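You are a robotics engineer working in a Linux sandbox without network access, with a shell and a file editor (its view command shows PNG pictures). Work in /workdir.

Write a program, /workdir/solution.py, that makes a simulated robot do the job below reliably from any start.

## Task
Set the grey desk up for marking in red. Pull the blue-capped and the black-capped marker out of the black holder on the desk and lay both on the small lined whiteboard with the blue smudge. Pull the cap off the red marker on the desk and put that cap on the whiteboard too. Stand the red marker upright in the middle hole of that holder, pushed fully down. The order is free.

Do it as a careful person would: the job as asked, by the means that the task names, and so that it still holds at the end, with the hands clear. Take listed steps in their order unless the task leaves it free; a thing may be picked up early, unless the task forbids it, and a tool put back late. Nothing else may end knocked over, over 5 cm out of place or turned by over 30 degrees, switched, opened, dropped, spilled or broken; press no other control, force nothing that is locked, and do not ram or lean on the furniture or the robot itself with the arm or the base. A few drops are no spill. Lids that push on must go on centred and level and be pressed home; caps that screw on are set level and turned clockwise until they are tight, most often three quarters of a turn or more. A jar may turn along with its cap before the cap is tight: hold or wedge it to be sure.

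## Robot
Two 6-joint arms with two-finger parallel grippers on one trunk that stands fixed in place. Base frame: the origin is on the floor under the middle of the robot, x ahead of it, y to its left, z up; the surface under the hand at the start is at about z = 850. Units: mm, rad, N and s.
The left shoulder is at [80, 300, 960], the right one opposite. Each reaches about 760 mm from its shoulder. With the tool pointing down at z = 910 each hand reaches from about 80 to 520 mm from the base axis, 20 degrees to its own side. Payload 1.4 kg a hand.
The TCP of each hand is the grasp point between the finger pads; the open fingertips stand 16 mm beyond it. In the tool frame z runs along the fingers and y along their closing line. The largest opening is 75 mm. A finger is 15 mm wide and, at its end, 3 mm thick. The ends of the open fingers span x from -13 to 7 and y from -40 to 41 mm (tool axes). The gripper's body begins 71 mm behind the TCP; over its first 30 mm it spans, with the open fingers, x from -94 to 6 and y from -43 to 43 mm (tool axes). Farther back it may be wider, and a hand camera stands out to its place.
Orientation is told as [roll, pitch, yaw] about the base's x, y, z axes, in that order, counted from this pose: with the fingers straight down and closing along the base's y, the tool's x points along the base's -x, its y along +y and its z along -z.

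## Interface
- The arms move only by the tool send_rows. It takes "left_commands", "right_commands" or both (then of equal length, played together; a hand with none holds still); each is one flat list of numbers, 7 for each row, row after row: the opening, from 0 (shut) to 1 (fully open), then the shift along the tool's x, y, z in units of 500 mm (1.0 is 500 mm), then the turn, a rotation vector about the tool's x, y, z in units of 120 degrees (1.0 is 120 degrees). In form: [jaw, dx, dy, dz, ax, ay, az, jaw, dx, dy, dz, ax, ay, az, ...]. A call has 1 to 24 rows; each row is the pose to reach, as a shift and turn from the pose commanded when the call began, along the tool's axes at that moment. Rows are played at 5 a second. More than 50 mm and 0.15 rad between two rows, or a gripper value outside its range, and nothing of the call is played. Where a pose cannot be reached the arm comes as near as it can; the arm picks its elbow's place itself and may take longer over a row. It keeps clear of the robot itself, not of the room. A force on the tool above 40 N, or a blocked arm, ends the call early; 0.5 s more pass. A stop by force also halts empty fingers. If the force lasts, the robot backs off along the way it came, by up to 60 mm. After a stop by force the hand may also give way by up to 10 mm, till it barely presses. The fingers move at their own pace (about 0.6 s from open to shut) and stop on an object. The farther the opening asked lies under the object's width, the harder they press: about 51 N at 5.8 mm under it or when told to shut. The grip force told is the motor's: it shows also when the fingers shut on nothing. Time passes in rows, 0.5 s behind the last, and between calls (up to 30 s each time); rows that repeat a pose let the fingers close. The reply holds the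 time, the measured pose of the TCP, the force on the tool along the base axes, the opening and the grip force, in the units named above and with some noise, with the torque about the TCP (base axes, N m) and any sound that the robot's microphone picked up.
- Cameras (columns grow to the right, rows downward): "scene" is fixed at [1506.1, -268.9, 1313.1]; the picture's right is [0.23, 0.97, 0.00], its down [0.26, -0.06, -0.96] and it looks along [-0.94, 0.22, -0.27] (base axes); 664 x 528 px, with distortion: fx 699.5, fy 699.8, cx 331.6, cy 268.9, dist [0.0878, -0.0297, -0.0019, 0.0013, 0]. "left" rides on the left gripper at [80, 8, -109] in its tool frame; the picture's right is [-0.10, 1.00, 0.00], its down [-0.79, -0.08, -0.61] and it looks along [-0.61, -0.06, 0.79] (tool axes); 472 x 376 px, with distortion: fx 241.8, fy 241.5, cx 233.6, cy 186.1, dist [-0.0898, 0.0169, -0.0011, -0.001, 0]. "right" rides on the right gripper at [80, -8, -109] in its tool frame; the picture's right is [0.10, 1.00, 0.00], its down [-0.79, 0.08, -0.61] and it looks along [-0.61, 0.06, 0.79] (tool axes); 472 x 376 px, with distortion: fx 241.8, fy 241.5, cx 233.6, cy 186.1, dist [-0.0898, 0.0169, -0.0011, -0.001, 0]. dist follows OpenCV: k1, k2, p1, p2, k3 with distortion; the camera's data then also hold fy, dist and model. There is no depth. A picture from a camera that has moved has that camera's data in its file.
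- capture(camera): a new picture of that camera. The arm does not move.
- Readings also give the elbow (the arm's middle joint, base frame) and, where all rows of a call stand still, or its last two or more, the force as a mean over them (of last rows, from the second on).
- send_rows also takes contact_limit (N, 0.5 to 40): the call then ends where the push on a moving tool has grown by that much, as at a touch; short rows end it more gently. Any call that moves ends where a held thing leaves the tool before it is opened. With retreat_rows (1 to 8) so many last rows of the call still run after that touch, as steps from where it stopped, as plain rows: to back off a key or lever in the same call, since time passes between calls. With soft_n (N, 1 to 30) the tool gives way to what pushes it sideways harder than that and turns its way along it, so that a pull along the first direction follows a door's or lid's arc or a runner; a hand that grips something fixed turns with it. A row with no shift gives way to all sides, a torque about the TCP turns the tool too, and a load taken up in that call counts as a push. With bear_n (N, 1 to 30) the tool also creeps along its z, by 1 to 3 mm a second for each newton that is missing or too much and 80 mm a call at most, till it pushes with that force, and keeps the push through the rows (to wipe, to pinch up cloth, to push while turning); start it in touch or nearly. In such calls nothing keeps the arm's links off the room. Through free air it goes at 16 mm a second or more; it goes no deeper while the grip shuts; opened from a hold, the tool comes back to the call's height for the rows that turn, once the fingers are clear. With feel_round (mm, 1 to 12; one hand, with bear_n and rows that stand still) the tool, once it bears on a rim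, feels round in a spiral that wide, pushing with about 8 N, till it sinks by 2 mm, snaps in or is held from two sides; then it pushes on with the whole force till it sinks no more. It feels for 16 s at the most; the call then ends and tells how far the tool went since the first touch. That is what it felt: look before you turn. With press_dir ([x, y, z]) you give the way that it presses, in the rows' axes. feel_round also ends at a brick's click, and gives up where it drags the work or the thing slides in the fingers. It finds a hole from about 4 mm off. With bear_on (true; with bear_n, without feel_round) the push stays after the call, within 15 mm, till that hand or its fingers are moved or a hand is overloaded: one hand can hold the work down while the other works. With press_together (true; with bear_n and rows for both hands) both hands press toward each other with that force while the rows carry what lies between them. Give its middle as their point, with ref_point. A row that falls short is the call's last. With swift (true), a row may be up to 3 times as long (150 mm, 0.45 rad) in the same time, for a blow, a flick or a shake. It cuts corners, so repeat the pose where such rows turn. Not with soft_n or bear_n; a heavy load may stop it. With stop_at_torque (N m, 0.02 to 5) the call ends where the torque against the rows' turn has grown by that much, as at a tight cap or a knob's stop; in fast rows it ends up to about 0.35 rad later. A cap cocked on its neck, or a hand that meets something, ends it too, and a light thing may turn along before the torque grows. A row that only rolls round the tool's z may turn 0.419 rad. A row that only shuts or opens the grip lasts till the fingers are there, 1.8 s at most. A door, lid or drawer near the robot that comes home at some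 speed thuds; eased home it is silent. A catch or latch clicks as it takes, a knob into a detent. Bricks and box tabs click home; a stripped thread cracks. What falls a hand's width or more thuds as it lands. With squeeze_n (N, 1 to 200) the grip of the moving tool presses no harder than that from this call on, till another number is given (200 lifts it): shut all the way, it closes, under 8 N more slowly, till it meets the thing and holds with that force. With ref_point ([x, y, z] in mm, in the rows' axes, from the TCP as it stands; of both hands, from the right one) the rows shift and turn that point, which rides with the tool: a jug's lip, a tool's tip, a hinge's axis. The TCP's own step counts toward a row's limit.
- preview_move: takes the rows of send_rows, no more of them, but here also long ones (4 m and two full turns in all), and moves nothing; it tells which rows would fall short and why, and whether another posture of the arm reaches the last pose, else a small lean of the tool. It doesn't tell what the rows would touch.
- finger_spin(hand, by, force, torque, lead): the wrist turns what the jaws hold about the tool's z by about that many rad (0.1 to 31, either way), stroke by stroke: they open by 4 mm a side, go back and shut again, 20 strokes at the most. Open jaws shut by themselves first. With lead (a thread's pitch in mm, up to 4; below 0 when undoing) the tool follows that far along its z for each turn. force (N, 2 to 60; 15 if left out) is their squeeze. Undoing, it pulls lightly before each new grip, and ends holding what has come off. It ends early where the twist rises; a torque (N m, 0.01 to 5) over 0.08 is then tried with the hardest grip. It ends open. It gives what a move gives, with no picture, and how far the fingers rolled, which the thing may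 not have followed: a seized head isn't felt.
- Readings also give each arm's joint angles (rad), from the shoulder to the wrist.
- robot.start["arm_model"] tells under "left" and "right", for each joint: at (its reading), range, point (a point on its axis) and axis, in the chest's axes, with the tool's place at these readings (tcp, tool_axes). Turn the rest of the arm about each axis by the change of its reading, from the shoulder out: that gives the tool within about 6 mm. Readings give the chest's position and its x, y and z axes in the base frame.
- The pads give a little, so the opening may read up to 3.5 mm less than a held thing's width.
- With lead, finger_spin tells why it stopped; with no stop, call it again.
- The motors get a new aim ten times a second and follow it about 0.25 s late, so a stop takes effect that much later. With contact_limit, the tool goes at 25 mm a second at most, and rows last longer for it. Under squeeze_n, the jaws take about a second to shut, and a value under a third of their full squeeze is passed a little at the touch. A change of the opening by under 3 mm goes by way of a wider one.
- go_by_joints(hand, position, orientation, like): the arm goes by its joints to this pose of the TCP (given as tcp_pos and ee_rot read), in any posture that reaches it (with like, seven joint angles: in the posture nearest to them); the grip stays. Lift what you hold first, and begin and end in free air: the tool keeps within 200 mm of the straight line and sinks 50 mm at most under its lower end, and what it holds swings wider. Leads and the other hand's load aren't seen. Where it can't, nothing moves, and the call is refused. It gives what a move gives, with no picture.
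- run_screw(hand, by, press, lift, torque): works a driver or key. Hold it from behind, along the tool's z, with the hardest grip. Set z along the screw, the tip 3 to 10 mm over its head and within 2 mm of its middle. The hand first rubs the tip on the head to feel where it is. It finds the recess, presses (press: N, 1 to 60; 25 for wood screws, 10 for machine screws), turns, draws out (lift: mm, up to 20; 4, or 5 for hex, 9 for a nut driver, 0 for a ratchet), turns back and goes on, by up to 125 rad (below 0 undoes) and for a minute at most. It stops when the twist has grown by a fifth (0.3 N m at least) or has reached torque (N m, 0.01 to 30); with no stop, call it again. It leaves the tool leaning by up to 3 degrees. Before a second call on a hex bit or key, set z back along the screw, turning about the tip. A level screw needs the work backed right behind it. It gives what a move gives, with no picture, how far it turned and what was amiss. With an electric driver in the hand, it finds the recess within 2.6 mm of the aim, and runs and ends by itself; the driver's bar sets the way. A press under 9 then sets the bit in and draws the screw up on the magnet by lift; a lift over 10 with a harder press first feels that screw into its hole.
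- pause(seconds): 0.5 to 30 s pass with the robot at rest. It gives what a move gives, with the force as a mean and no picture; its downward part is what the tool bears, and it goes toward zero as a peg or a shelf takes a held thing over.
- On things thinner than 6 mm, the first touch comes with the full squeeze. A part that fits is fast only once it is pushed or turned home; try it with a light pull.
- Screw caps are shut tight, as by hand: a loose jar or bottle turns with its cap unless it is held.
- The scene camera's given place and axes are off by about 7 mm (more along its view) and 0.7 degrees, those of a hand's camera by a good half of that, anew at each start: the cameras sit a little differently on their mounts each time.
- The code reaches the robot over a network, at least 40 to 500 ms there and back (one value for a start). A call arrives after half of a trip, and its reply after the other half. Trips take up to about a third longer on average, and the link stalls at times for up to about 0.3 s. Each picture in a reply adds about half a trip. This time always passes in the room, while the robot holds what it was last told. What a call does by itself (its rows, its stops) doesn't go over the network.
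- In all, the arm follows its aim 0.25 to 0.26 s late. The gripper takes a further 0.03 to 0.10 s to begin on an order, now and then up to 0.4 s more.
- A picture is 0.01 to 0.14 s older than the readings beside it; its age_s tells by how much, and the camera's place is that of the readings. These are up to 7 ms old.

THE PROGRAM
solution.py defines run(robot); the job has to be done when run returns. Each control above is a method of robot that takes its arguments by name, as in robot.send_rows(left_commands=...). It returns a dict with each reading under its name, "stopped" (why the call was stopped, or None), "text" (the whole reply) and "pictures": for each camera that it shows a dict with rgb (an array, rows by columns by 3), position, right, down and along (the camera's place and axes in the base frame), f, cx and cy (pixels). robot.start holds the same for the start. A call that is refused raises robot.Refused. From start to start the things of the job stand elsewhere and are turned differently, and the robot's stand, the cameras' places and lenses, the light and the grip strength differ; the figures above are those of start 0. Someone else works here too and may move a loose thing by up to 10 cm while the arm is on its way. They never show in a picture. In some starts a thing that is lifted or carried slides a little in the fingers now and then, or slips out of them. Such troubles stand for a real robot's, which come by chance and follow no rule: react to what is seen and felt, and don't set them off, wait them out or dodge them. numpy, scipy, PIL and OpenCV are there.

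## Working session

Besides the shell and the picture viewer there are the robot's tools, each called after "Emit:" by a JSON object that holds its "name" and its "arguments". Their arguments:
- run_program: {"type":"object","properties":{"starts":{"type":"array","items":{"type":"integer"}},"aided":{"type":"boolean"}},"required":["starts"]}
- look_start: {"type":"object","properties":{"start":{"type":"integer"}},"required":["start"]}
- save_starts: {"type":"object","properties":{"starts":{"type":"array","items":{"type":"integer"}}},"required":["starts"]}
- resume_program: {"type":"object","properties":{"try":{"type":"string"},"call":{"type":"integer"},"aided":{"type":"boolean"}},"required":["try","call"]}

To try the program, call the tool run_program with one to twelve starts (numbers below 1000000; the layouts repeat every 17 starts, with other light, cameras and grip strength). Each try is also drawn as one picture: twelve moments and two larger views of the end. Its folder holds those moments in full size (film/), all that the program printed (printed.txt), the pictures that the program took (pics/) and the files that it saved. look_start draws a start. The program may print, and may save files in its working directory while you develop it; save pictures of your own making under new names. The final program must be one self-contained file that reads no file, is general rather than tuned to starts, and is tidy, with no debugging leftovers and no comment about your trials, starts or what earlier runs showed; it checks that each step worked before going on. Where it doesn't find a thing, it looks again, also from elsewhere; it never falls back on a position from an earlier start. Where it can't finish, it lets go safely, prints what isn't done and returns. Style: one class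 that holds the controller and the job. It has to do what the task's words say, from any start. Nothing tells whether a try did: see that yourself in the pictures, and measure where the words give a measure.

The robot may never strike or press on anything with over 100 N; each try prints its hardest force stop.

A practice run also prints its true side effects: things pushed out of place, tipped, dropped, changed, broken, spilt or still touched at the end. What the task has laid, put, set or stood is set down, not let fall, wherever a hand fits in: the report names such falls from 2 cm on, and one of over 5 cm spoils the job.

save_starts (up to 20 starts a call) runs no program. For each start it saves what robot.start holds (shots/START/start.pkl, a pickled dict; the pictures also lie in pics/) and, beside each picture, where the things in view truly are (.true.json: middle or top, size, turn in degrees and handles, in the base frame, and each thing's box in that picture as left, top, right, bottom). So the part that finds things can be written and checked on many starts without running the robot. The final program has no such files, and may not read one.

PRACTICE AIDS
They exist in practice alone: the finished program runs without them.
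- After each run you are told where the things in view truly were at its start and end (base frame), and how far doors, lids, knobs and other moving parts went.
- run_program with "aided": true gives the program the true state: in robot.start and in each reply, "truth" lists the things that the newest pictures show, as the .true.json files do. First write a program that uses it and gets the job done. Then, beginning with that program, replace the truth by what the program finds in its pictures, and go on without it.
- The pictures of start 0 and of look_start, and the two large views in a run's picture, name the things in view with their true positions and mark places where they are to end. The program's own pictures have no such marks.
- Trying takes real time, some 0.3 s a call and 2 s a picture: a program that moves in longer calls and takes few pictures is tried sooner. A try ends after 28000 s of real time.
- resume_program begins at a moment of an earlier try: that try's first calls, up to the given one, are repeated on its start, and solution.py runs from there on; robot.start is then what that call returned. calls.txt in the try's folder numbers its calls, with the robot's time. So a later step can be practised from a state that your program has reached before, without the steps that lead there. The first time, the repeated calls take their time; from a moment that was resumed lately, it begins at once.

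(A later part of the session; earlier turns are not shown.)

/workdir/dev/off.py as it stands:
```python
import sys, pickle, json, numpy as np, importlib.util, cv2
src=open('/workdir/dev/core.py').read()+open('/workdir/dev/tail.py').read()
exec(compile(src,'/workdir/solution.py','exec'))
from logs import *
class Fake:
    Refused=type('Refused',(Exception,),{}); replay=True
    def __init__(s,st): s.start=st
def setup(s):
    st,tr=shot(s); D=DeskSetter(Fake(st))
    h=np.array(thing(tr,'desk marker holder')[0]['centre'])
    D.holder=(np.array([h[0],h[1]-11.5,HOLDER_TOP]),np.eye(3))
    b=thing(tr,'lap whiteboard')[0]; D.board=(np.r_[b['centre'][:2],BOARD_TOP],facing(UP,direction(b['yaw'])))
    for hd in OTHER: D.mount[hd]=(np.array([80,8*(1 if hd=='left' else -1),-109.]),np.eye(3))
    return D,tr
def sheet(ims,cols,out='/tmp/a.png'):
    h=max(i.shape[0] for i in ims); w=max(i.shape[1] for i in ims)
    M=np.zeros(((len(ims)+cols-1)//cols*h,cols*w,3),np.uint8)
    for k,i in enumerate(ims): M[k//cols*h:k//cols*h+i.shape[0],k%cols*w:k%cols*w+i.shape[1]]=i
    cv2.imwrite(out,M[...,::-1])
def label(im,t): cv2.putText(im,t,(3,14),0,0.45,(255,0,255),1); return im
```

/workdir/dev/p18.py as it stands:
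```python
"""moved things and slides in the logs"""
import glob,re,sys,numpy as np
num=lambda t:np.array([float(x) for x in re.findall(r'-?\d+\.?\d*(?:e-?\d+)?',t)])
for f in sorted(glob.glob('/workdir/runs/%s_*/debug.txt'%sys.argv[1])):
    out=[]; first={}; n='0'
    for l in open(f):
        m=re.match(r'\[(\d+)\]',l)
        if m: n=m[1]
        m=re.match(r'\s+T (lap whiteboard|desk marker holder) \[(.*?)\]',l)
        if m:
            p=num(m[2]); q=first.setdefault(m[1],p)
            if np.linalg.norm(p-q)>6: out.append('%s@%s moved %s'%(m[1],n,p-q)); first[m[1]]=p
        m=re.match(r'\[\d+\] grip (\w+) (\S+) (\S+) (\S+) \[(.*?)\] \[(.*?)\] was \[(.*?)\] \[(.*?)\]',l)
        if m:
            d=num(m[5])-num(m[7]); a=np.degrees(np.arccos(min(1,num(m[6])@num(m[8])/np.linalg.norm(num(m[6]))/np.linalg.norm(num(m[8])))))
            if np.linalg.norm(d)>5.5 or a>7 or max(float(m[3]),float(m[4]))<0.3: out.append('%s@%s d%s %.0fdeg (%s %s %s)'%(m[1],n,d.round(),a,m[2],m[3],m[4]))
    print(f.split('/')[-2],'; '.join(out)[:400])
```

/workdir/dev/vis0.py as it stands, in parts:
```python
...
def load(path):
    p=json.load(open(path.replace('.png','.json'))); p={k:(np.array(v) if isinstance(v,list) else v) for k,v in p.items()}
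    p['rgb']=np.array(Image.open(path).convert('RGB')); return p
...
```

Emit:
{"name": "run_program", "arguments": {"starts": [1001,2003,3005,4007,5009,6011,7013,8015,9017,10019,11021,12023], "aided": false}}

```text
start 1001: the program ran to its end; ended at 236 s after 161 calls; force stops 0; side effects: none; picture: runs/017_start1001/film.png
truly, at the start (base frame, mm): blue marker middle [550.0, -43.0, 948.0], turned -90.0 degrees; lap whiteboard middle [397.0, 108.0, 852.0], turned 90.0 degrees; black marker middle [550.0, -120.0, 948.0], turned -50.0 degrees; red marker middle [469.0, -134.0, 856.0], turned 0.0 degrees; lap whiteboard top [397.0, 108.0, 855.0], turned 90.0 degrees; desk marker holder second hole top [550.0, -81.0, 882.0], turned -90.0 degrees; marker cap middle [469.0, -78.0, 857.0], turned 0.0 degrees; marker cap middle [550.0, -120.0, 1004.0], turned -50.0 degrees; desk marker holder middle [550.0, -70.0, 881.0], turned -90.0 degrees; marker cap middle [550.0, -43.0, 1004.0], turned -90.0 degrees; board cleaner spray middle [670.0, 505.0, 962.0], turned 60.0 degrees; board eraser middle [660.0, 65.0, 865.0], turned -6.0 degrees; pendant reset key middle [702.0, -534.0, 897.0], slid to -0.0 (shut 0.0, open 2.0); teach pendant middle [749.0, -513.0, 881.0], turned -89.0 degrees; used paper cup middle [775.0, 510.0, 906.0], turned -90.0 degrees
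truly, at the end (base frame, mm): blue marker middle [398.0, 114.0, 861.0], turned 160.0 degrees; lap whiteboard middle [397.0, 108.0, 852.0], turned 90.0 degrees; black marker middle [427.0, 82.0, 861.0], turned 163.0 degrees; red marker middle [552.0, -82.0, 948.0], turned -100.0 degrees; lap whiteboard top [397.0, 108.0, 855.0], turned 90.0 degrees; desk marker holder second hole top [551.0, -81.0, 882.0], turned -90.0 degrees; marker cap middle [366.0, 197.0, 862.0], turned 121.0 degrees; desk marker holder middle [551.0, -70.0, 881.0], turned -90.0 degrees; marker cap middle [379.0, 61.0, 862.0], turned 160.0 degrees; marker cap middle [408.0, 29.0, 862.0], turned 163.0 degrees; board eraser middle [660.0, 65.0, 865.0], turned -6.0 degrees; pendant reset key middle [702.0, -534.0, 897.0], slid to -0.0 (shut 0.0, open 2.0); teach pendant middle [749.0, -513.0, 881.0], turned -89.0 degrees
truly, parts that move: pendant reset key slides from 0 (shut) to 2 (open) mm: -0 at the start, -0 to -0 on the way, -0 at the end; board cleaner spray trigger turns from 0 (shut) to 20 (open) degrees: -0 at the start, -0 to -0 on the way, -0 at the end; laptop space bar slides from 0 (shut) to 2 (open) mm: -0 at the start, -0 to -0 on the way, -0 at the end
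   !! [103] heard: pop
The desk is set up.
calls 162 pictures 63 real s 559 cpu 42

start 2003: the program ran to its end; ended at 259 s after 156 calls; force stops 0; side effects: none; picture: runs/017_start2003/film.png
truly, at the start (base frame, mm): blue marker middle [650.0, -43.0, 948.0], turned -90.0 degrees; lap whiteboard middle [543.0, 171.0, 852.0], turned -87.0 degrees; black marker middle [650.0, -120.0, 948.0], turned -50.0 degrees; red marker middle [569.0, -134.0, 856.0], turned 0.0 degrees; lap whiteboard top [543.0, 171.0, 855.0], turned -87.0 degrees; desk marker holder second hole top [650.0, -81.0, 882.0], turned -90.0 degrees; marker cap middle [569.0, -78.0, 857.0], turned 0.0 degrees; marker cap middle [650.0, -120.0, 1004.0], turned -50.0 degrees; desk marker holder middle [650.0, -70.0, 881.0], turned -90.0 degrees; marker cap middle [650.0, -43.0, 1004.0], turned -90.0 degrees; board cleaner spray middle [770.0, 505.0, 962.0], turned 60.0 degrees; board eraser middle [760.0, 65.0, 865.0], turned -6.0 degrees
truly, at the end (base frame, mm): blue marker middle [549.0, 251.0, 861.0], turned 161.0 degrees; lap whiteboard middle [549.0, 247.0, 852.0], turned -86.0 degrees; black marker middle [612.0, 235.0, 861.0], turned 160.0 degrees; red marker middle [652.0, -80.0, 948.0], turned -93.0 degrees; lap whiteboard top [549.0, 247.0, 855.0], turned -86.0 degrees; desk marker holder second hole top [650.0, -81.0, 882.0], turned -90.0 degrees; marker cap middle [499.0, 291.0, 862.0], turned 180.0 degrees; marker cap middle [531.0, 198.0, 862.0], turned 161.0 degrees; marker cap middle [595.0, 181.0, 862.0], turned 160.0 degrees; desk marker holder middle [650.0, -70.0, 881.0], turned -90.0 degrees; board cleaner spray trigger middle [755.0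, 478.0, 1030.0], turned to -0.0 degrees (shut 0.0, open 20.0); board cleaner spray middle [770.0, 505.0, 962.0], turned 60.0 degrees; board eraser middle [760.0, 65.0, 865.0], turned -6.0 degrees; pendant reset key middle [802.0, -534.0, 897.0], slid to -0.0 (shut 0.0, open 2.0)
truly, parts that move: board cleaner spray trigger turns from 0 (shut) to 20 (open) degrees: -0 at the start, -0 to -0 on the way, -0 at the end; pendant reset key slides from 0 (shut) to 2 (open) mm: -0 at the start, -0 to -0 on the way, -0 at the end; laptop space bar slides from 0 (shut) to 2 (open) mm: -0 at the start, -0 to -0 on the way, -0 at the end
   !! [106] heard: pop
The desk is set up.
calls 157 pictures 62 real s 589 cpu 35

start 3005: the program ran to its end; ended at 234 s after 157 calls; force stops 0; side effects: none; picture: runs/017_start3005/film.png
truly, at the start (base frame, mm): blue marker middle [550.0, 7.0, 948.0], turned -90.0 degrees; lap whiteboard middle [456.0, 301.0, 852.0], turned -172.0 degrees; black marker middle [550.0, -70.0, 948.0], turned -50.0 degrees; red marker middle [469.0, -84.0, 856.0], turned 0.0 degrees; lap whiteboard top [456.0, 301.0, 855.0], turned -172.0 degrees; desk marker holder second hole top [550.0, -31.0, 882.0], turned -90.0 degrees; marker cap middle [469.0, -28.0, 857.0], turned 0.0 degrees; marker cap middle [550.0, -70.0, 1004.0], turned -50.0 degrees; desk marker holder middle [550.0, -20.0, 881.0], turned -90.0 degrees; board eraser middle [660.0, 115.0, 865.0], turned -6.0 degrees; marker cap middle [550.0, 7.0, 1004.0], turned -90.0 degrees; pendant reset key middle [702.0, -484.0, 897.0], slid to -0.0 (shut 0.0, open 2.0); board cleaner spray middle [670.0, 555.0, 962.0], turned 60.0 degrees; teach pendant middle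 [749.0, -463.0, 881.0], turned -89.0 degrees
truly, at the end (base frame, mm): blue marker middle [455.0, 294.0, 861.0], turned -29.0 degrees; lap whiteboard middle [455.0, 301.0, 852.0], turned -172.0 degrees; black marker middle [396.0, 285.0, 861.0], turned -27.0 degrees; red marker middle [551.0, -30.0, 948.0], turned -101.0 degrees; lap whiteboard top [455.0, 301.0, 855.0], turned -172.0 degrees; desk marker holder second hole top [549.0, -31.0, 882.0], turned -90.0 degrees; marker cap middle [424.0, 334.0, 862.0], turned -27.0 degrees; marker cap middle [483.0, 343.0, 862.0], turned -29.0 degrees; marker cap middle [500.0, 252.0, 862.0], turned 140.0 degrees; board eraser middle [660.0, 115.0, 865.0], turned -6.0 degrees; desk marker holder middle [550.0, -20.0, 881.0], turned -90.0 degrees; pendant reset key middle [702.0, -484.0, 897.0], slid to -0.0 (shut 0.0, open 2.0); board cleaner spray middle [670.0, 555.0, 962.0], turned 60.0 degrees; teach pendant middle [749.0, -463.0, 881.0], turned -89.0 degrees; used paper cup middle [775.0, 560.0, 906.0], turned -90.0 degrees; mug middle [805.0, 100.0, 897.0], turned 110.0 degrees
truly, parts that move: pendant reset key slides from 0 (shut) to 2 (open) mm: -0 at the start, -0 to -0 on the way, -0 at the end; board cleaner spray trigger turns from 0 (shut) to 20 (open) degrees: -0 at the start, -0 to -0 on the way, -0 at the end; laptop space bar slides from 0 (shut) to 2 (open) mm: -0 at the start, -0 to -0 on the way, -0 at the end
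   !! [108] heard: pop
The desk is set up.
calls 158 pictures 60 real s 582 cpu 37

start 4007: the program ran to its end; ended at 220 s after 156 calls; force stops 0; side effects: none; picture: runs/017_start4007/film.png
truly, at the start (base frame, mm): blue marker middle [600.0, -43.0, 948.0], turned -90.0 degrees; lap whiteboard middle [467.0, 208.0, 852.0], turned -71.0 degrees; black marker middle [600.0, -120.0, 948.0], turned -50.0 degrees; red marker middle [519.0, -134.0, 856.0], turned 0.0 degrees; lap whiteboard top [467.0, 208.0, 855.0], turned -71.0 degrees; desk marker holder second hole top [600.0, -81.0, 882.0], turned -90.0 degrees; marker cap middle [519.0, -78.0, 857.0], turned 0.0 degrees; marker cap middle [600.0, -120.0, 1004.0], turned -50.0 degrees; desk marker holder middle [600.0, -70.0, 881.0], turned -90.0 degrees; marker cap middle [600.0, -43.0, 1004.0], turned -90.0 degrees; board cleaner spray middle [720.0, 505.0, 962.0], turned 60.0 degrees; board eraser middle [710.0, 65.0, 865.0], turned -6.0 degrees; pendant reset key middle [752.0, -534.0, 897.0], slid to -0.0 (shut 0.0, open 2.0)
truly, at the end (base frame, mm): blue marker middle [467.0, 216.0, 861.0], turned 160.0 degrees; lap whiteboard middle [466.0, 208.0, 852.0], turned -71.0 degrees; black marker middle [440.0, 240.0, 861.0], turned -17.0 degrees; red marker middle [602.0, -81.0, 948.0], turned -129.0 degrees; lap whiteboard top [466.0, 208.0, 855.0], turned -71.0 degrees; desk marker holder second hole top [601.0, -81.0, 882.0], turned -90.0 degrees; marker cap middle [458.0, 293.0, 862.0], turned -17.0 degrees; marker cap middle [392.0, 273.0, 862.0], turned -30.0 degrees; marker cap middle [448.0, 163.0, 862.0], turned 160.0 degrees; desk marker holder middle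 [601.0, -70.0, 881.0], turned -90.0 degrees; board cleaner spray trigger middle [705.0, 478.0, 1030.0], turned to -0.0 degrees (shut 0.0, open 20.0); board cleaner spray middle [720.0, 505.0, 962.0], turned 60.0 degrees; board eraser middle [710.0, 65.0, 865.0], turned -6.0 degrees; pendant reset key middle [752.0, -534.0, 897.0], slid to -0.0 (shut 0.0, open 2.0); teach pendant middle [799.0, -513.0, 881.0], turned -89.0 degrees; used paper cup middle [825.0, 510.0, 906.0], turned -90.0 degrees
truly, parts that move: pendant reset key slides from 0 (shut) to 2 (open) mm: -0 at the start, -0 to -0 on the way, -0 at the end; board cleaner spray trigger turns from 0 (shut) to 20 (open) degrees: -0 at the start, -0 to -0 on the way, -0 at the end; laptop space bar slides from 0 (shut) to 2 (open) mm: -0 at the start, -0 to -0 on the way, -0 at the end
   !! [107] heard: pop
The desk is set up.
calls 157 pictures 61 real s 558 cpu 34

start 5009: the program ran to its end; ended at 236 s after 154 calls; force stops 0; side effects: none; picture: runs/017_start5009/film.png
truly, at the start (base frame, mm): blue marker middle [600.0, -43.0, 948.0], turned -90.0 degrees; lap whiteboard middle [470.0, 229.0, 852.0], turned 94.0 degrees; black marker middle [600.0, -120.0, 948.0], turned -50.0 degrees; red marker middle [519.0, -134.0, 856.0], turned 0.0 degrees; lap whiteboard top [470.0, 229.0, 855.0], turned 94.0 degrees; desk marker holder second hole top [600.0, -81.0, 882.0], turned -90.0 degrees; marker cap middle [519.0, -78.0, 857.0], turned 0.0 degrees; marker cap middle [600.0, -120.0, 1004.0], turned -50.0 degrees; desk marker holder middle [600.0, -70.0, 881.0], turned -90.0 degrees; marker cap middle [600.0, -43.0, 1004.0], turned -90.0 degrees; board eraser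 middle [710.0, 65.0, 865.0], turned -6.0 degrees; board cleaner spray middle [720.0, 505.0, 962.0], turned 60.0 degrees; pendant reset key middle [752.0, -534.0, 897.0], slid to -0.0 (shut 0.0, open 2.0)
truly, at the end (base frame, mm): blue marker middle [455.0, 235.0, 861.0], turned -179.0 degrees; lap whiteboard middle [470.0, 229.0, 852.0], turned 94.0 degrees; black marker middle [518.0, 226.0, 861.0], turned 3.0 degrees; red marker middle [602.0, -79.0, 948.0], turned -101.0 degrees; lap whiteboard top [470.0, 229.0, 855.0], turned 94.0 degrees; desk marker holder second hole top [600.0, -81.0, 882.0], turned -90.0 degrees; marker cap middle [407.0, 268.0, 862.0], turned 1.0 degrees; marker cap middle [518.0, 282.0, 862.0], turned 3.0 degrees; marker cap middle [456.0, 179.0, 862.0], turned -179.0 degrees; desk marker holder middle [600.0, -70.0, 881.0], turned -90.0 degrees; board cleaner spray trigger middle [705.0, 478.0, 1030.0], turned to -0.0 degrees (shut 0.0, open 20.0); board cleaner spray middle [720.0, 505.0, 962.0], turned 60.0 degrees; board eraser middle [710.0, 65.0, 865.0], turned -6.0 degrees; pendant reset key middle [752.0, -534.0, 897.0], slid to -0.0 (shut 0.0, open 2.0); teach pendant middle [799.0, -513.0, 881.0], turned -89.0 degrees; used paper cup middle [825.0, 510.0, 906.0], turned -90.0 degrees
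truly, parts that move: pendant reset key slides from 0 (shut) to 2 (open) mm: -0 at the start, -0 to -0 on the way, -0 at the end; board cleaner spray trigger turns from 0 (shut) to 20 (open) degrees: -0 at the start, -0 to -0 on the way, -0 at the end; laptop space bar slides from 0 (shut) to 2 (open) mm: -0 at the start, -0 to -0 on the way, -0 at the end
   !! [107] heard: pop
The desk is set up.
calls 155 pictures 63 real s 549 cpu 35

start 6011: the program ran to its end; ended at 229 s after 157 calls; force stops 0; side effects: none; picture: runs/017_start6011/film.png
truly, at the start (base frame, mm): blue marker middle [600.0, -93.0, 948.0], turned -90.0 degrees; lap whiteboard middle [472.0, 159.0, 852.0], turned 108.0 degrees; black marker middle [600.0, -170.0, 948.0], turned -50.0 degrees; red marker middle [519.0, -184.0, 856.0], turned 0.0 degrees; lap whiteboard top [472.0, 159.0, 855.0], turned 108.0 degrees; desk marker holder second hole top [600.0, -131.0, 882.0], turned -90.0 degrees; marker cap middle [519.0, -128.0, 857.0], turned 0.0 degrees; marker cap middle [600.0, -170.0, 1004.0], turned -50.0 degrees; desk marker holder middle [600.0, -120.0, 881.0], turned -90.0 degrees; marker cap middle [600.0, -93.0, 1004.0], turned -90.0 degrees; board cleaner spray middle [720.0, 455.0, 962.0], turned 60.0 degrees; board eraser middle [710.0, 15.0, 865.0], turned -6.0 degrees
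truly, at the end (base frame, mm): blue marker middle [463.0, 171.0, 861.0], turned 160.0 degrees; lap whiteboard middle [471.0, 160.0, 852.0], turned 108.0 degrees; black marker middle [484.0, 141.0, 861.0], turned -17.0 degrees; red marker middle [603.0, -129.0, 948.0], turned -112.0 degrees; lap whiteboard top [471.0, 160.0, 855.0], turned 108.0 degrees; desk marker holder second hole top [601.0, -131.0, 882.0], turned -90.0 degrees; marker cap middle [406.0, 247.0, 862.0], turned 130.0 degrees; marker cap middle [503.0, 194.0, 862.0], turned -17.0 degrees; marker cap middle [444.0, 119.0, 862.0], turned 160.0 degrees; desk marker holder middle [601.0, -119.0, 881.0], turned -90.0 degrees; board cleaner spray trigger middle [705.0, 428.0, 1030.0], turned to -0.0 degrees (shut 0.0, open 20.0); board cleaner spray middle [720.0, 455.0, 962.0], turned 60.0 degrees; board eraser middle [710.0, 15.0, 865.0], turned -6.0 degrees; used paper cup middle [825.0, 460.0, 906.0], turned -90.0 degrees; pendant reset key middle [752.0, -584.0, 897.0], slid to -0.0 (shut 0.0, open 2.0)
truly, parts that move: board cleaner spray trigger turns from 0 (shut) to 20 (open) degrees: -0 at the start, -0 to -0 on the way, -0 at the end; pendant reset key slides from 0 (shut) to 2 (open) mm: -0 at the start, -0 to -0 on the way, -0 at the end; laptop space bar slides from 0 (shut) to 2 (open) mm: -0 at the start, -0 to -0 on the way, -0 at the end
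   !! [107] heard: pop
The desk is set up.
calls 158 pictures 61 real s 549 cpu 44

start 7013: the program ran to its end; ended at 209 s after 160 calls; force stops 0; side effects: none; picture: runs/017_start7013/film.png
truly, at the start (base frame, mm): blue marker middle [550.0, -43.0, 948.0], turned -90.0 degrees; lap whiteboard middle [458.0, 159.0, 852.0], turned -90.0 degrees; black marker middle [550.0, -120.0, 948.0], turned -50.0 degrees; red marker middle [469.0, -134.0, 856.0], turned 0.0 degrees; lap whiteboard top [458.0, 159.0, 855.0], turned -90.0 degrees; desk marker holder second hole top [550.0, -81.0, 882.0], turned -90.0 degrees; marker cap middle [469.0, -78.0, 857.0], turned 0.0 degrees; marker cap middle [550.0, -120.0, 1004.0], turned -50.0 degrees; desk marker holder middle [550.0, -70.0, 881.0], turned -90.0 degrees; marker cap middle [550.0, -43.0, 1004.0], turned -90.0 degrees; board cleaner spray middle [670.0, 505.0, 962.0], turned 60.0 degrees; board eraser middle [660.0, 65.0, 865.0], turned -6.0 degrees; pendant reset key middle [702.0, -534.0, 897.0], slid to -0.0 (shut 0.0, open 2.0); teach pendant middle [749.0, -513.0, 881.0], turned -89.0 degrees; used paper cup middle [775.0, 510.0, 906.0], turned -90.0 degrees
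truly, at the end (base frame, mm): blue marker middle [464.0, 155.0, 861.0], turned -9.0 degrees; lap whiteboard middle [457.0, 159.0, 852.0], turned -90.0 degrees; black marker middle [405.0, 153.0, 861.0], turned -178.0 degrees; red marker middle [553.0, -80.0, 948.0], turned -109.0 degrees; lap whiteboard top [457.0, 159.0, 855.0], turned -90.0 degrees; desk marker holder second hole top [551.0, -81.0, 882.0], turned -90.0 degrees; marker cap middle [420.0, 259.0, 862.0], turned 90.0 degrees; marker cap middle [473.0, 211.0, 862.0], turned -10.0 degrees; marker cap middle [405.0, 97.0, 862.0], turned -178.0 degrees; desk marker holder middle [551.0, -70.0, 881.0], turned -90.0 degrees; board cleaner spray middle [670.0, 505.0, 962.0], turned 60.0 degrees; board eraser middle [660.0, 65.0, 865.0], turned -6.0 degrees; pendant reset key middle [702.0, -534.0, 897.0], slid to -0.0 (shut 0.0, open 2.0); teach pendant middle [749.0, -513.0, 881.0], turned -89.0 degrees; used paper cup middle [775.0, 510.0, 906.0], turned -90.0 degrees
truly, parts that move: pendant reset key slides from 0 (shut) to 2 (open) mm: -0 at the start, -0 to -0 on the way, -0 at the end; board cleaner spray trigger turns from 0 (shut) to 20 (open) degrees: -0 at the start, -0 to -0 on the way, -0 at the end; laptop space bar slides from 0 (shut) to 2 (open) mm: -0 at the start, -0 to -0 on the way, -0 at the end
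   !! [112] heard: pop
The desk is set up.
calls 161 pictures 63 real s 531 cpu 34

start 8015: the program ran to its end; ended at 232 s after 159 calls; force stops 0; side effects: none; picture: runs/017_start8015/film.png
truly, at the start (base frame, mm): blue marker middle [600.0, -93.0, 948.0], turned -90.0 degrees; lap whiteboard middle [471.0, 176.0, 852.0], turned 104.0 degrees; black marker middle [600.0, -170.0, 948.0], turned -50.0 degrees; red marker middle [519.0, -184.0, 856.0], turned 0.0 degrees; lap whiteboard top [471.0, 176.0, 855.0], turned 104.0 degrees; desk marker holder second hole top [600.0, -131.0, 882.0], turned -90.0 degrees; marker cap middle [600.0, -170.0, 1004.0], turned -50.0 degrees; desk marker holder middle [600.0, -120.0, 881.0], turned -90.0 degrees; marker cap middle [600.0, -93.0, 1004.0], turned -90.0 degrees; board cleaner spray middle [720.0, 455.0, 962.0], turned 60.0 degrees; board eraser middle [710.0, 15.0, 865.0], turned -6.0 degrees
truly, at the end (base frame, mm): blue marker middle [460.0, 165.0, 861.0], turned -10.0 degrees; lap whiteboard middle [471.0, 176.0, 852.0], turned 104.0 degrees; black marker middle [509.0, 161.0, 861.0], turned -7.0 degrees; red marker middle [601.0, -130.0, 948.0], turned -103.0 degrees; lap whiteboard top [471.0, 176.0, 855.0], turned 104.0 degrees; desk marker holder second hole top [600.0, -131.0, 882.0], turned -90.0 degrees; marker cap middle [411.0, 239.0, 862.0], turned 20.0 degrees; marker cap middle [470.0, 220.0, 862.0], turned -10.0 degrees; marker cap middle [518.0, 217.0, 862.0], turned -8.0 degrees; desk marker holder middle [600.0, -120.0, 881.0], turned -90.0 degrees; board cleaner spray trigger middle [705.0, 428.0, 1030.0], turned to -0.0 degrees (shut 0.0, open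 20.0); board cleaner spray middle [720.0, 455.0, 962.0], turned 60.0 degrees; board eraser middle [710.0, 15.0, 865.0], turned -6.0 degrees; used paper cup middle [825.0, 460.0, 906.0], turned -90.0 degrees; pendant reset key middle [752.0, -584.0, 897.0], slid to -0.0 (shut 0.0, open 2.0)
truly, parts that move: board cleaner spray trigger turns from 0 (shut) to 20 (open) degrees: -0 at the start, -0 to -0 on the way, -0 at the end; pendant reset key slides from 0 (shut) to 2 (open) mm: -0 at the start, -0 to -0 on the way, -0 at the end; laptop space bar slides from 0 (shut) to 2 (open) mm: -0 at the start, -0 to -0 on the way, -0 at the end
   !! [110] heard: pop
The desk is set up.
calls 160 pictures 61 real s 549 cpu 37

start 9017: the program ran to its end; ended at 223 s after 156 calls; force stops 0; side effects: none; picture: runs/017_start9017/film.png
truly, at the start (base frame, mm): blue marker middle [550.0, -43.0, 948.0], turned -90.0 degrees; lap whiteboard middle [438.0, 208.0, 852.0], turned -104.0 degrees; black marker middle [550.0, -120.0, 948.0], turned -50.0 degrees; red marker middle [469.0, -134.0, 856.0], turned 0.0 degrees; lap whiteboard top [438.0, 208.0, 855.0], turned -104.0 degrees; desk marker holder second hole top [550.0, -81.0, 882.0], turned -90.0 degrees; marker cap middle [469.0, -78.0, 857.0], turned 0.0 degrees; marker cap middle [550.0, -120.0, 1004.0], turned -50.0 degrees; desk marker holder middle [550.0, -70.0, 881.0], turned -90.0 degrees; marker cap middle [550.0, -43.0, 1004.0], turned -90.0 degrees; board cleaner spray middle [670.0, 505.0, 962.0], turned 60.0 degrees; board eraser middle [660.0, 65.0, 865.0], turned -6.0 degrees; pendant reset key middle [702.0, -534.0, 897.0], slid to -0.0 (shut 0.0, open 2.0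); teach pendant middle [749.0, -513.0, 881.0], turned -89.0 degrees; used paper cup middle [775.0, 510.0, 906.0], turned -90.0 degrees
truly, at the end (base frame, mm): blue marker middle [439.0, 217.0, 861.0], turned -179.0 degrees; lap whiteboard middle [437.0, 208.0, 852.0], turned -105.0 degrees; black marker middle [394.0, 211.0, 861.0], turned -177.0 degrees; red marker middle [552.0, -80.0, 948.0], turned -106.0 degrees; lap whiteboard top [437.0, 208.0, 855.0], turned -105.0 degrees; desk marker holder second hole top [550.0, -81.0, 882.0], turned -90.0 degrees; marker cap middle [489.0, 231.0, 862.0], turned 10.0 degrees; marker cap middle [440.0, 161.0, 862.0], turned -179.0 degrees; marker cap middle [394.0, 155.0, 862.0], turned -178.0 degrees; desk marker holder middle [550.0, -70.0, 881.0], turned -90.0 degrees; board cleaner spray trigger middle [655.0, 478.0, 1030.0], turned to -0.0 degrees (shut 0.0, open 20.0); board cleaner spray middle [670.0, 505.0, 962.0], turned 60.0 degrees; board eraser middle [660.0, 65.0, 865.0], turned -6.0 degrees; pendant reset key middle [702.0, -534.0, 897.0], slid to -0.0 (shut 0.0, open 2.0); teach pendant middle [749.0, -513.0, 881.0], turned -89.0 degrees; used paper cup middle [775.0, 510.0, 906.0], turned -90.0 degrees
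truly, parts that move: pendant reset key slides from 0 (shut) to 2 (open) mm: -0 at the start, -0 to -0 on the way, -0 at the end; board cleaner spray trigger turns from 0 (shut) to 20 (open) degrees: -0 at the start, -0 to -0 on the way, -0 at the end; laptop space bar slides from 0 (shut) to 2 (open) mm: -0 at the start, -0 to -0 on the way, -0 at the end
   !! [105] heard: pop
The desk is set up.
calls 157 pictures 61 real s 563 cpu 34

start 10019: the program ran to its end; ended at 263 s after 182 calls; force stops 0; side effects: none; picture: runs/017_start10019/film.png
truly, at the start (base frame, mm): blue marker middle [550.0, -43.0, 948.0], turned -90.0 degrees; lap whiteboard middle [465.0, 188.0, 852.0], turned -93.0 degrees; black marker middle [550.0, -120.0, 948.0], turned -50.0 degrees; red marker middle [469.0, -134.0, 856.0], turned 0.0 degrees; lap whiteboard top [465.0, 188.0, 855.0], turned -93.0 degrees; desk marker holder second hole top [550.0, -81.0, 882.0], turned -90.0 degrees; marker cap middle [469.0, -78.0, 857.0], turned 0.0 degrees; marker cap middle [550.0, -120.0, 1004.0], turned -50.0 degrees; desk marker holder middle [550.0, -70.0, 881.0], turned -90.0 degrees; marker cap middle [550.0, -43.0, 1004.0], turned -90.0 degrees; board cleaner spray middle [670.0, 505.0, 962.0], turned 60.0 degrees; board eraser middle [660.0, 65.0, 865.0], turned -6.0 degrees; pendant reset key middle [702.0, -534.0, 897.0], slid to -0.0 (shut 0.0, open 2.0); teach pendant middle [749.0, -513.0, 881.0], turned -89.0 degrees; used paper cup middle [775.0, 510.0, 906.0], turned -90.0 degrees
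truly, at the end (base frame, mm): blue marker middle [466.0, 192.0, 861.0], turned 161.0 degrees; lap whiteboard middle [465.0, 188.0, 852.0], turned -93.0 degrees; black marker middle [419.0, 214.0, 861.0], turned -21.0 degrees; red marker middle [552.0, -79.0, 948.0], turned -122.0 degrees; lap whiteboard top [465.0, 188.0, 855.0], turned -93.0 degrees; desk marker holder second hole top [551.0, -81.0, 882.0], turned -90.0 degrees; marker cap middle [438.0, 266.0, 862.0], turned -21.0 degrees; marker cap middle [447.0, 139.0, 862.0], turned 161.0 degrees; marker cap middle [507.0, 143.0, 862.0], turned 8.0 degrees; desk marker holder middle [551.0, -70.0, 881.0], turned -90.0 degrees; board cleaner spray middle [670.0, 505.0, 962.0], turned 60.0 degrees; board eraser middle [660.0, 65.0, 865.0], turned -6.0 degrees; pendant reset key middle [702.0, -534.0, 897.0], slid to -0.0 (shut 0.0, open 2.0); teach pendant middle [749.0, -513.0, 881.0], turned -89.0 degrees; used paper cup middle [775.0, 510.0, 906.0], turned -90.0 degrees
truly, parts that move: pendant reset key slides from 0 (shut) to 2 (open) mm: -0 at the start, -0 to -0 on the way, -0 at the end; board cleaner spray trigger turns from 0 (shut) to 20 (open) degrees: -0 at the start, -0 to -0 on the way, -0 at the end; laptop space bar slides from 0 (shut) to 2 (open) mm: -0 at the start, -0 to -0 on the way, -0 at the end
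   !! [65] heard: thud
   !! [65] stopped in row 20 (left hand): the held thing left the tool; the commanded pose is now the measured one
Could not lay black on the whiteboard: black slipped out of the fingers.
   !! [132] heard: pop
The desk is set up.
calls 183 pictures 72 real s 614 cpu 54

start 11021: the program ran to its end; ended at 243 s after 165 calls; force stops 0; side effects: none; picture: runs/017_start11021/film.png
truly, at the start (base frame, mm): blue marker middle [550.0, -43.0, 948.0], turned -90.0 degrees; lap whiteboard middle [471.0, 255.0, 852.0], turned 176.0 degrees; black marker middle [550.0, -120.0, 948.0], turned -50.0 degrees; red marker middle [469.0, -134.0, 856.0], turned 0.0 degrees; lap whiteboard top [471.0, 255.0, 855.0], turned 176.0 degrees; desk marker holder second hole top [550.0, -81.0, 882.0], turned -90.0 degrees; marker cap middle [469.0, -78.0, 857.0], turned 0.0 degrees; marker cap middle [550.0, -120.0, 1004.0], turned -50.0 degrees; desk marker holder middle [550.0, -70.0, 881.0], turned -90.0 degrees; marker cap middle [550.0, -43.0, 1004.0], turned -90.0 degrees; board cleaner spray middle [670.0, 505.0, 962.0], turned 60.0 degrees; board eraser middle [660.0, 65.0, 865.0], turned -6.0 degrees; pendant reset key middle [702.0, -534.0, 897.0], slid to -0.0 (shut 0.0, open 2.0); teach pendant middle [749.0, -513.0, 881.0], turned -89.0 degrees; used paper cup middle [775.0, 510.0, 906.0], turned -90.0 degrees
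truly, at the end (base frame, mm): blue marker middle [442.0, 263.0, 861.0], turned -149.0 degrees; lap whiteboard middle [471.0, 255.0, 852.0], turned 176.0 degrees; black marker middle [513.0, 267.0, 861.0], turned -149.0 degrees; red marker middle [552.0, -81.0, 948.0], turned -119.0 degrees; lap whiteboard top [471.0, 255.0, 855.0], turned 176.0 degrees; desk marker holder second hole top [550.0, -81.0, 882.0], turned -90.0 degrees; marker cap middle [397.0, 220.0, 862.0], turned -110.0 degrees; marker cap middle [471.0, 215.0, 862.0], turned -149.0 degrees; marker cap middle [543.0, 219.0, 862.0], turned -149.0 degrees; desk marker holder middle [550.0, -70.0, 881.0], turned -90.0 degrees; board cleaner spray trigger middle [655.0, 478.0, 1030.0], turned to -0.0 degrees (shut 0.0, open 20.0); board cleaner spray middle [670.0, 505.0, 962.0], turned 60.0 degrees; board eraser middle [660.0, 65.0, 865.0], turned -6.0 degrees; pendant reset key middle [702.0, -534.0, 897.0], slid to -0.0 (shut 0.0, open 2.0); teach pendant middle [749.0, -513.0, 881.0], turned -89.0 degrees; used paper cup middle [775.0, 510.0, 906.0], turned -90.0 degrees
truly, parts that move: pendant reset key slides from 0 (shut) to 2 (open) mm: -0 at the start, -0 to -0 on the way, -0 at the end; board cleaner spray trigger turns from 0 (shut) to 20 (open) degrees: -0 at the start, -0 to -0 on the way, -0 at the end; laptop space bar slides from 0 (shut) to 2 (open) mm: -0 at the start, -0 to -0 on the way, -0 at the end
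   !! [105] heard: pop
The desk is set up.
calls 166 pictures 62 real s 568 cpu 34

start 12023: the program ran to its end; ended at 250 s after 155 calls; force stops 0; side effects: none; picture: runs/017_start12023/film.png
truly, at the start (base frame, mm): blue marker middle [600.0, -43.0, 948.0], turned -90.0 degrees; lap whiteboard middle [466.0, 182.0, 852.0], turned 0.0 degrees; black marker middle [600.0, -120.0, 948.0], turned -50.0 degrees; red marker middle [519.0, -134.0, 856.0], turned 0.0 degrees; lap whiteboard top [466.0, 182.0, 855.0], turned 0.0 degrees; desk marker holder second hole top [600.0, -81.0, 882.0], turned -90.0 degrees; marker cap middle [519.0, -78.0, 857.0], turned 0.0 degrees; marker cap middle [600.0, -120.0, 1004.0], turned -50.0 degrees; desk marker holder middle [600.0, -70.0, 881.0], turned -90.0 degrees; marker cap middle [600.0, -43.0, 1004.0], turned -90.0 degrees; board eraser middle [710.0, 65.0, 865.0], turned -6.0 degrees; board cleaner spray middle [720.0, 505.0, 962.0], turned 60.0 degrees; pendant reset key middle [752.0, -534.0, 897.0], slid to -0.0 (shut 0.0, open 2.0)
truly, at the end (base frame, mm): blue marker middle [440.0, 172.0, 861.0], turned -40.0 degrees; lap whiteboard middle [464.0, 183.0, 852.0], turned 0.0 degrees; black marker middle [514.0, 183.0, 861.0], turned 155.0 degrees; red marker middle [604.0, -79.0, 948.0], turned -103.0 degrees; lap whiteboard top [464.0, 183.0, 855.0], turned 0.0 degrees; desk marker holder second hole top [602.0, -81.0, 882.0], turned -89.0 degrees; marker cap middle [396.0, 222.0, 862.0], turned 91.0 degrees; marker cap middle [476.0, 216.0, 862.0], turned -40.0 degrees; marker cap middle [488.0, 133.0, 862.0], turned 155.0 degrees; desk marker holder middle [602.0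, -69.0, 881.0], turned -89.0 degrees; board cleaner spray middle [720.0, 505.0, 962.0], turned 60.0 degrees; board eraser middle [710.0, 65.0, 865.0], turned -6.0 degrees; pendant reset key middle [752.0, -534.0, 897.0], slid to -0.0 (shut 0.0, open 2.0); teach pendant middle [799.0, -513.0, 881.0], turned -89.0 degrees; used paper cup middle [825.0, 510.0, 906.0], turned -90.0 degrees
truly, parts that move: pendant reset key slides from 0 (shut) to 2 (open) mm: -0 at the start, -0 to -0 on the way, -0 at the end; board cleaner spray trigger turns from 0 (shut) to 20 (open) degrees: -0 at the start, -0 to -0 on the way, -0 at the end; laptop space bar slides from 0 (shut) to 2 (open) mm: -0 at the start, -0 to -0 on the way, -0 at the end
   !! [107] heard: pop
The desk is set up.
calls 156 pictures 63 real s 559 cpu 38
```

```bash
cd /workdir; cp solution.py dev/solution_run017.py; cp dev/core.py dev/core_v5.py; grep -v 'steer' runs/017_start10019/debug.txt | cut -c1-190 | sed -n '/lay black/,/pull the cap/p' | head -70; python3 - <<'E'
import pickle
L=pickle.load(open('/workdir/runs/017_start10019/log.pkl','rb'))
for n in (63,65,66): print(n,L[n][0],[ (k,v) for k,v in L[n][2].items() if k in('t','left_finger_gap','left_grip_force','left_tcp_pos','stopped')])
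E
cd dev; python3 p18.py 017
```

```text
[47] ===== lay black on the whiteboard
[48] whiteboard 0.60 [463.94 187.62 848.57] 88.14
[48] whiteboard 0.43 [388.56 170.59 824.15] 177.14
[49] holder 0.73 [551.5  -80.96 907.4 ] 0.96
[50] holder 0.73 [551.66 -80.96 907.47] 1.02
[50] standing black [0.89 0.57 0.57]
[52] travel left [ 473.48  -51.93 1031.68] err [-0.4   3.33  0.98] route 0 31.67 41.58
[53] close_in black 1.00 0.70 [ 549.72 -119.94  956.04] [ 0.01 -0.01  1.  ] skew [ 0.1   0.43 -0.02]
[55] close_in black 1.00 0.74 [ 548.21 -122.09  953.99] [ 0.02 -0.    1.  ] skew [-0.3  -0.59  0.96]
[57] close_in black 0.86 0.72 [ 547.9  -121.91  954.35] [ 0.02 -0.01  1.  ] skew [-0.07 -0.48  1.1 ]
[63] whiteboard 0.67 [463.78 187.75 848.46] 88.15
[64] grip black 0.80 0.55 0.57 [-2.22 -0.04  9.28] [-0.95  0.   -0.32] was [0. 0. 9.] [-0.95 -0.   -0.31] slid [-2.12  0.43  9.4 ] [-0.94  0.   -0.34]
   !! [65] heard: thud
   !! [65] stopped in row 20 (left hand): the held thing left the tool; the commanded pose is now the measured one
Could not lay black on the whiteboard: black slipped out of the fingers.
[65] ===== lay black on the whiteboard
[66] whiteboard 0.66 [463.97 187.56 848.58] 88.14
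[67] holder 0.88 [551.54 -80.93 907.41] 0.98
[68] holder 0.87 [551.55 -80.96 907.42] 0.95
[68] standing black [0.56 0.57 0.57]
[70] travel left [ 379.09  172.06 1033.44] err [ 0.67 -1.72  3.36] route 0 46.10 126.73
[71] lying black 0.93 0.77 [520.16  50.69 856.24] [0.87 0.49 0.03]
[71] whiteboard 0.76 [466.02 192.48 853.95] 87.37
[73] travel left [512.45  67.94 907.98] err [ 0.87  1.56 -0.54] route 0 31.56 50.85
[74] close_in black 0.96 0.47 [518.34  51.32 858.32] [0.89 0.46 0.05] skew [ 0.29 -0.63 -0.01]
[76] close_in black 0.96 0.44 [518.01  48.94 859.3 ] [0.89 0.45 0.03] skew [ 2.77 -0.8   0.33]
[85] whiteboard 0.53 [464.15 187.47 848.68] 88.15
[85] whiteboard 0.29 [456.35 175.48 860.12] 88.43
[86] grip black 0.94 0.73 0.74 [ 1.93 -0.2  14.12] [-1.    0.    0.02] was [ 3.  0. 10.] [-1. -0. -0.] slid [ 1.92 -0.21 14.26] [-1.    0.    0.02]
[88] travel left [491.49 158.84 910.5 ] err [-1.63 -1.06 -2.58] route 0 27.61 55.43
[89] whiteboard 0.27 [443.78 188.21 848.37] 87.57
[89] whiteboard 0.43 [387.85 170.65 824.01] 177.29
[90] travel left [ 305.04  192.07 1033.44] err [-3.87  2.98  1.14] route 0 35.24 107.76
[91] whiteboard 0.83 [466.93 193.42 852.87] 87.26
[92] grip black 0.90 0.69 0.42 [ 1.99 -0.23 14.26] [-1.   -0.    0.04] was [ 1.93 -0.   14.12] [-1.    0.    0.02] slid [ 2.4  -0.59 15.62] [-0.98  0.02 -0.21]
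[93] travel left [423.68 226.96 910.82] err [ 3.58 -1.5  -0.9 ] route 0 38.90 188.97
[94] whiteboard 0.63 [464.06 187.54 848.62] 88.14
[95] grip black 0.91 0.86 0.86 [ 1.89 -0.13 14.37] [-1.   -0.    0.02] was [ 1.99 -0.   14.26] [-1.   -0.    0.04] slid [ 1.89 -0.12 14.39] [-1.   -0.    0.02]
[103] ===== pull the cap off red
63 capture [('stopped', None)]
65 send_rows [('stopped', 'stopped in row 20 (left hand): the held thing left the tool; the commanded pose is now the measured one'), ('t', 90.5), ('left_tcp_pos', [462.3, 152.3, 928.2]), ('left_finger_gap', 0.0), ('left_grip_force', 42.9)]
66 capture [('stopped', None)]
017_start1001 
017_start10019 
017_start11021 
017_start12023 black@63 d[-1.  0.  1.] 1deg (0.84 0.10 0.08); black@66 d[ 7. -1.  4.] 31deg (0.84 0.28 0.52)
017_start2003 
017_start3005 blue@36 d[-5.  0.  2.] 4deg (0.94 0.33 0.61)
017_start4007 blue@37 d[-6. -0.  2.] 3deg (0.96 0.40 0.64)
017_start5009 
017_start6011 black@62 d[-5.  0.  1.] 2deg (0.80 0.09 0.46)
017_start7013 
017_start8015 
017_start9017 
```

View /workdir/runs/017_start10019/film.png

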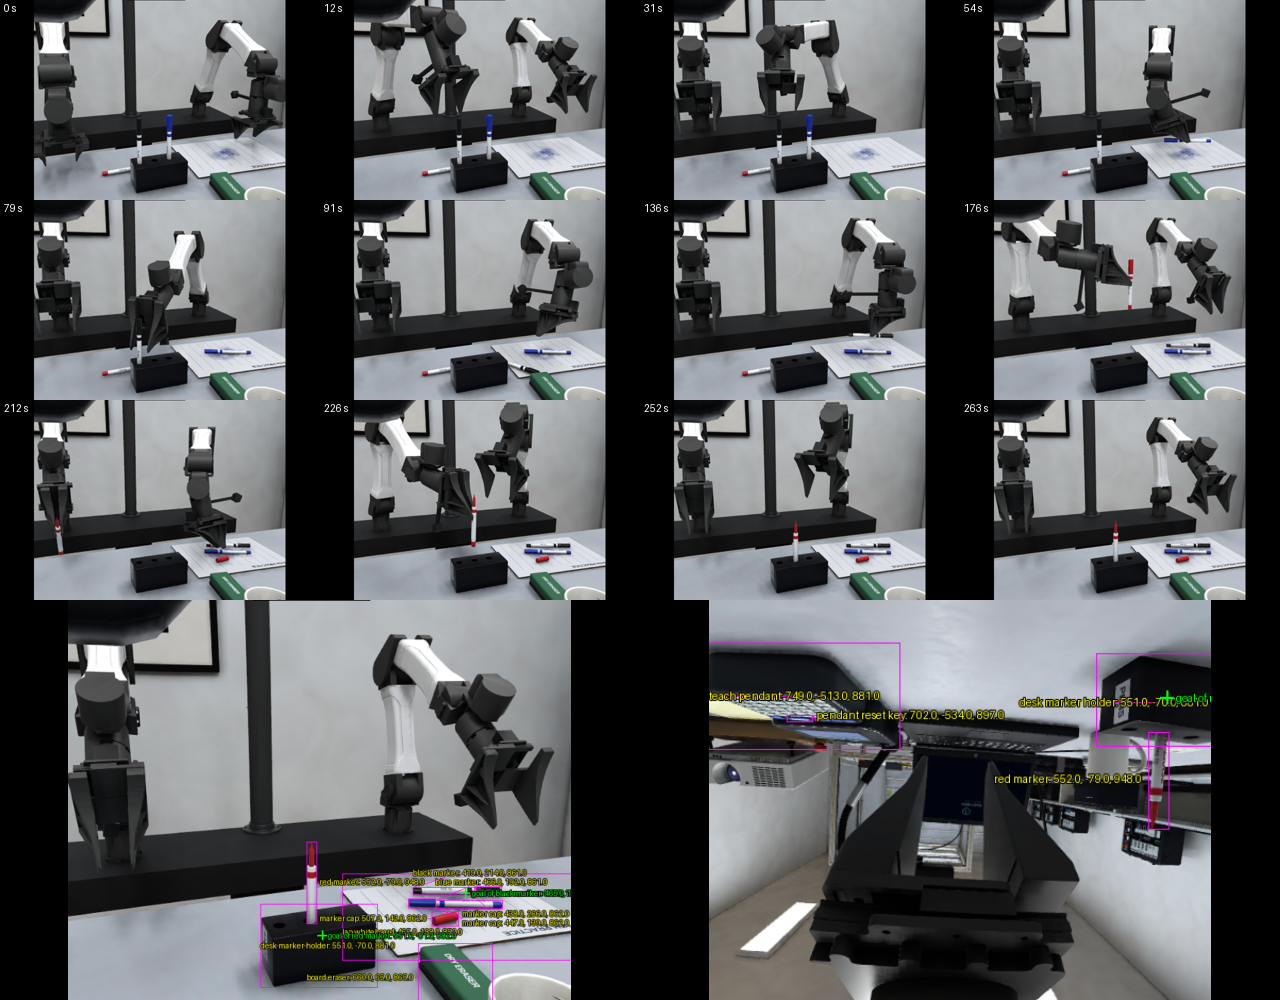

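```bash
cd /workdir/dev; grep -v 'steer' ../runs/017_start12023/debug.txt | cut -c1-200 | sed -n '/lay black/,/pull the cap/p' | head -40; python3 replay.py 12023 57,63,66,69 2 >/dev/null
```

```text
[46] ===== lay black on the whiteboard
[47] whiteboard 0.82 [472.08 178.93 867.62] 0.96
[48] holder 0.74 [603.4  -82.3  918.53] 0.11
[49] holder 0.74 [603.01 -82.17 918.33] 0.11
[49] standing black [0.87 0.82 0.82]
[51] travel left [ 521.82  -56.93 1031.68] err [ 1.41  0.47 -0.25] route 51 30.13 69.81
[52] close_in black 1.00 0.68 [ 600.52 -120.88  956.24] [ 0.01 -0.01  1.  ] skew [ 0.19  0.18 -0.01]
[54] close_in black 1.00 0.71 [ 598.25 -123.01  954.17] [ 0.02 -0.    1.  ] skew [-0.08 -1.07  1.18]
[56] close_in black 0.84 0.66 [ 598.2  -122.61  954.98] [0.01 0.01 1.  ] skew [ 0.39 -0.78  0.91]
[62] whiteboard 0.89 [471.99 178.89 867.62] 1.01
[63] grip black 0.84 0.10 0.08 [-1.16  0.06  9.52] [-0.94 -0.   -0.33] was [0. 0. 9.] [-0.95 -0.   -0.31] slid [17.49  0.    9.24] [-0.94 -0.   -0.34]
[64] travel left [514.57 177.87 904.98] err [ 0.45 -1.62  1.11] route 42 32.31 39.63
[65] whiteboard 0.74 [465.62 185.57 860.78] -0.07
[66] grip black 0.84 0.28 0.52 [ 7.46 -0.62 13.12] [-0.66  0.03 -0.75] was [0. 0. 9.] [-0.95 -0.   -0.31] slid [ 7.46 -0.62 13.12] [-0.66  0.03 -0.75]
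[67] travel left [503.49 173.47 914.51] err [ 0.26  1.4  -0.99] route 65 4.81 98.44
[68] whiteboard 0.70 [465.09 185.85 860.5 ] -0.06
[69] grip black 0.84 0.51 0.49 [ 7.56 -0.6  13.03] [-0.66  0.03 -0.75] was [ 7.46 -0.   13.12] [-0.67  0.   -0.75] slid [12.1  -0.68 11.97] [-0.59  0.03 -0.81]
[74] ===== pull the cap off red
```

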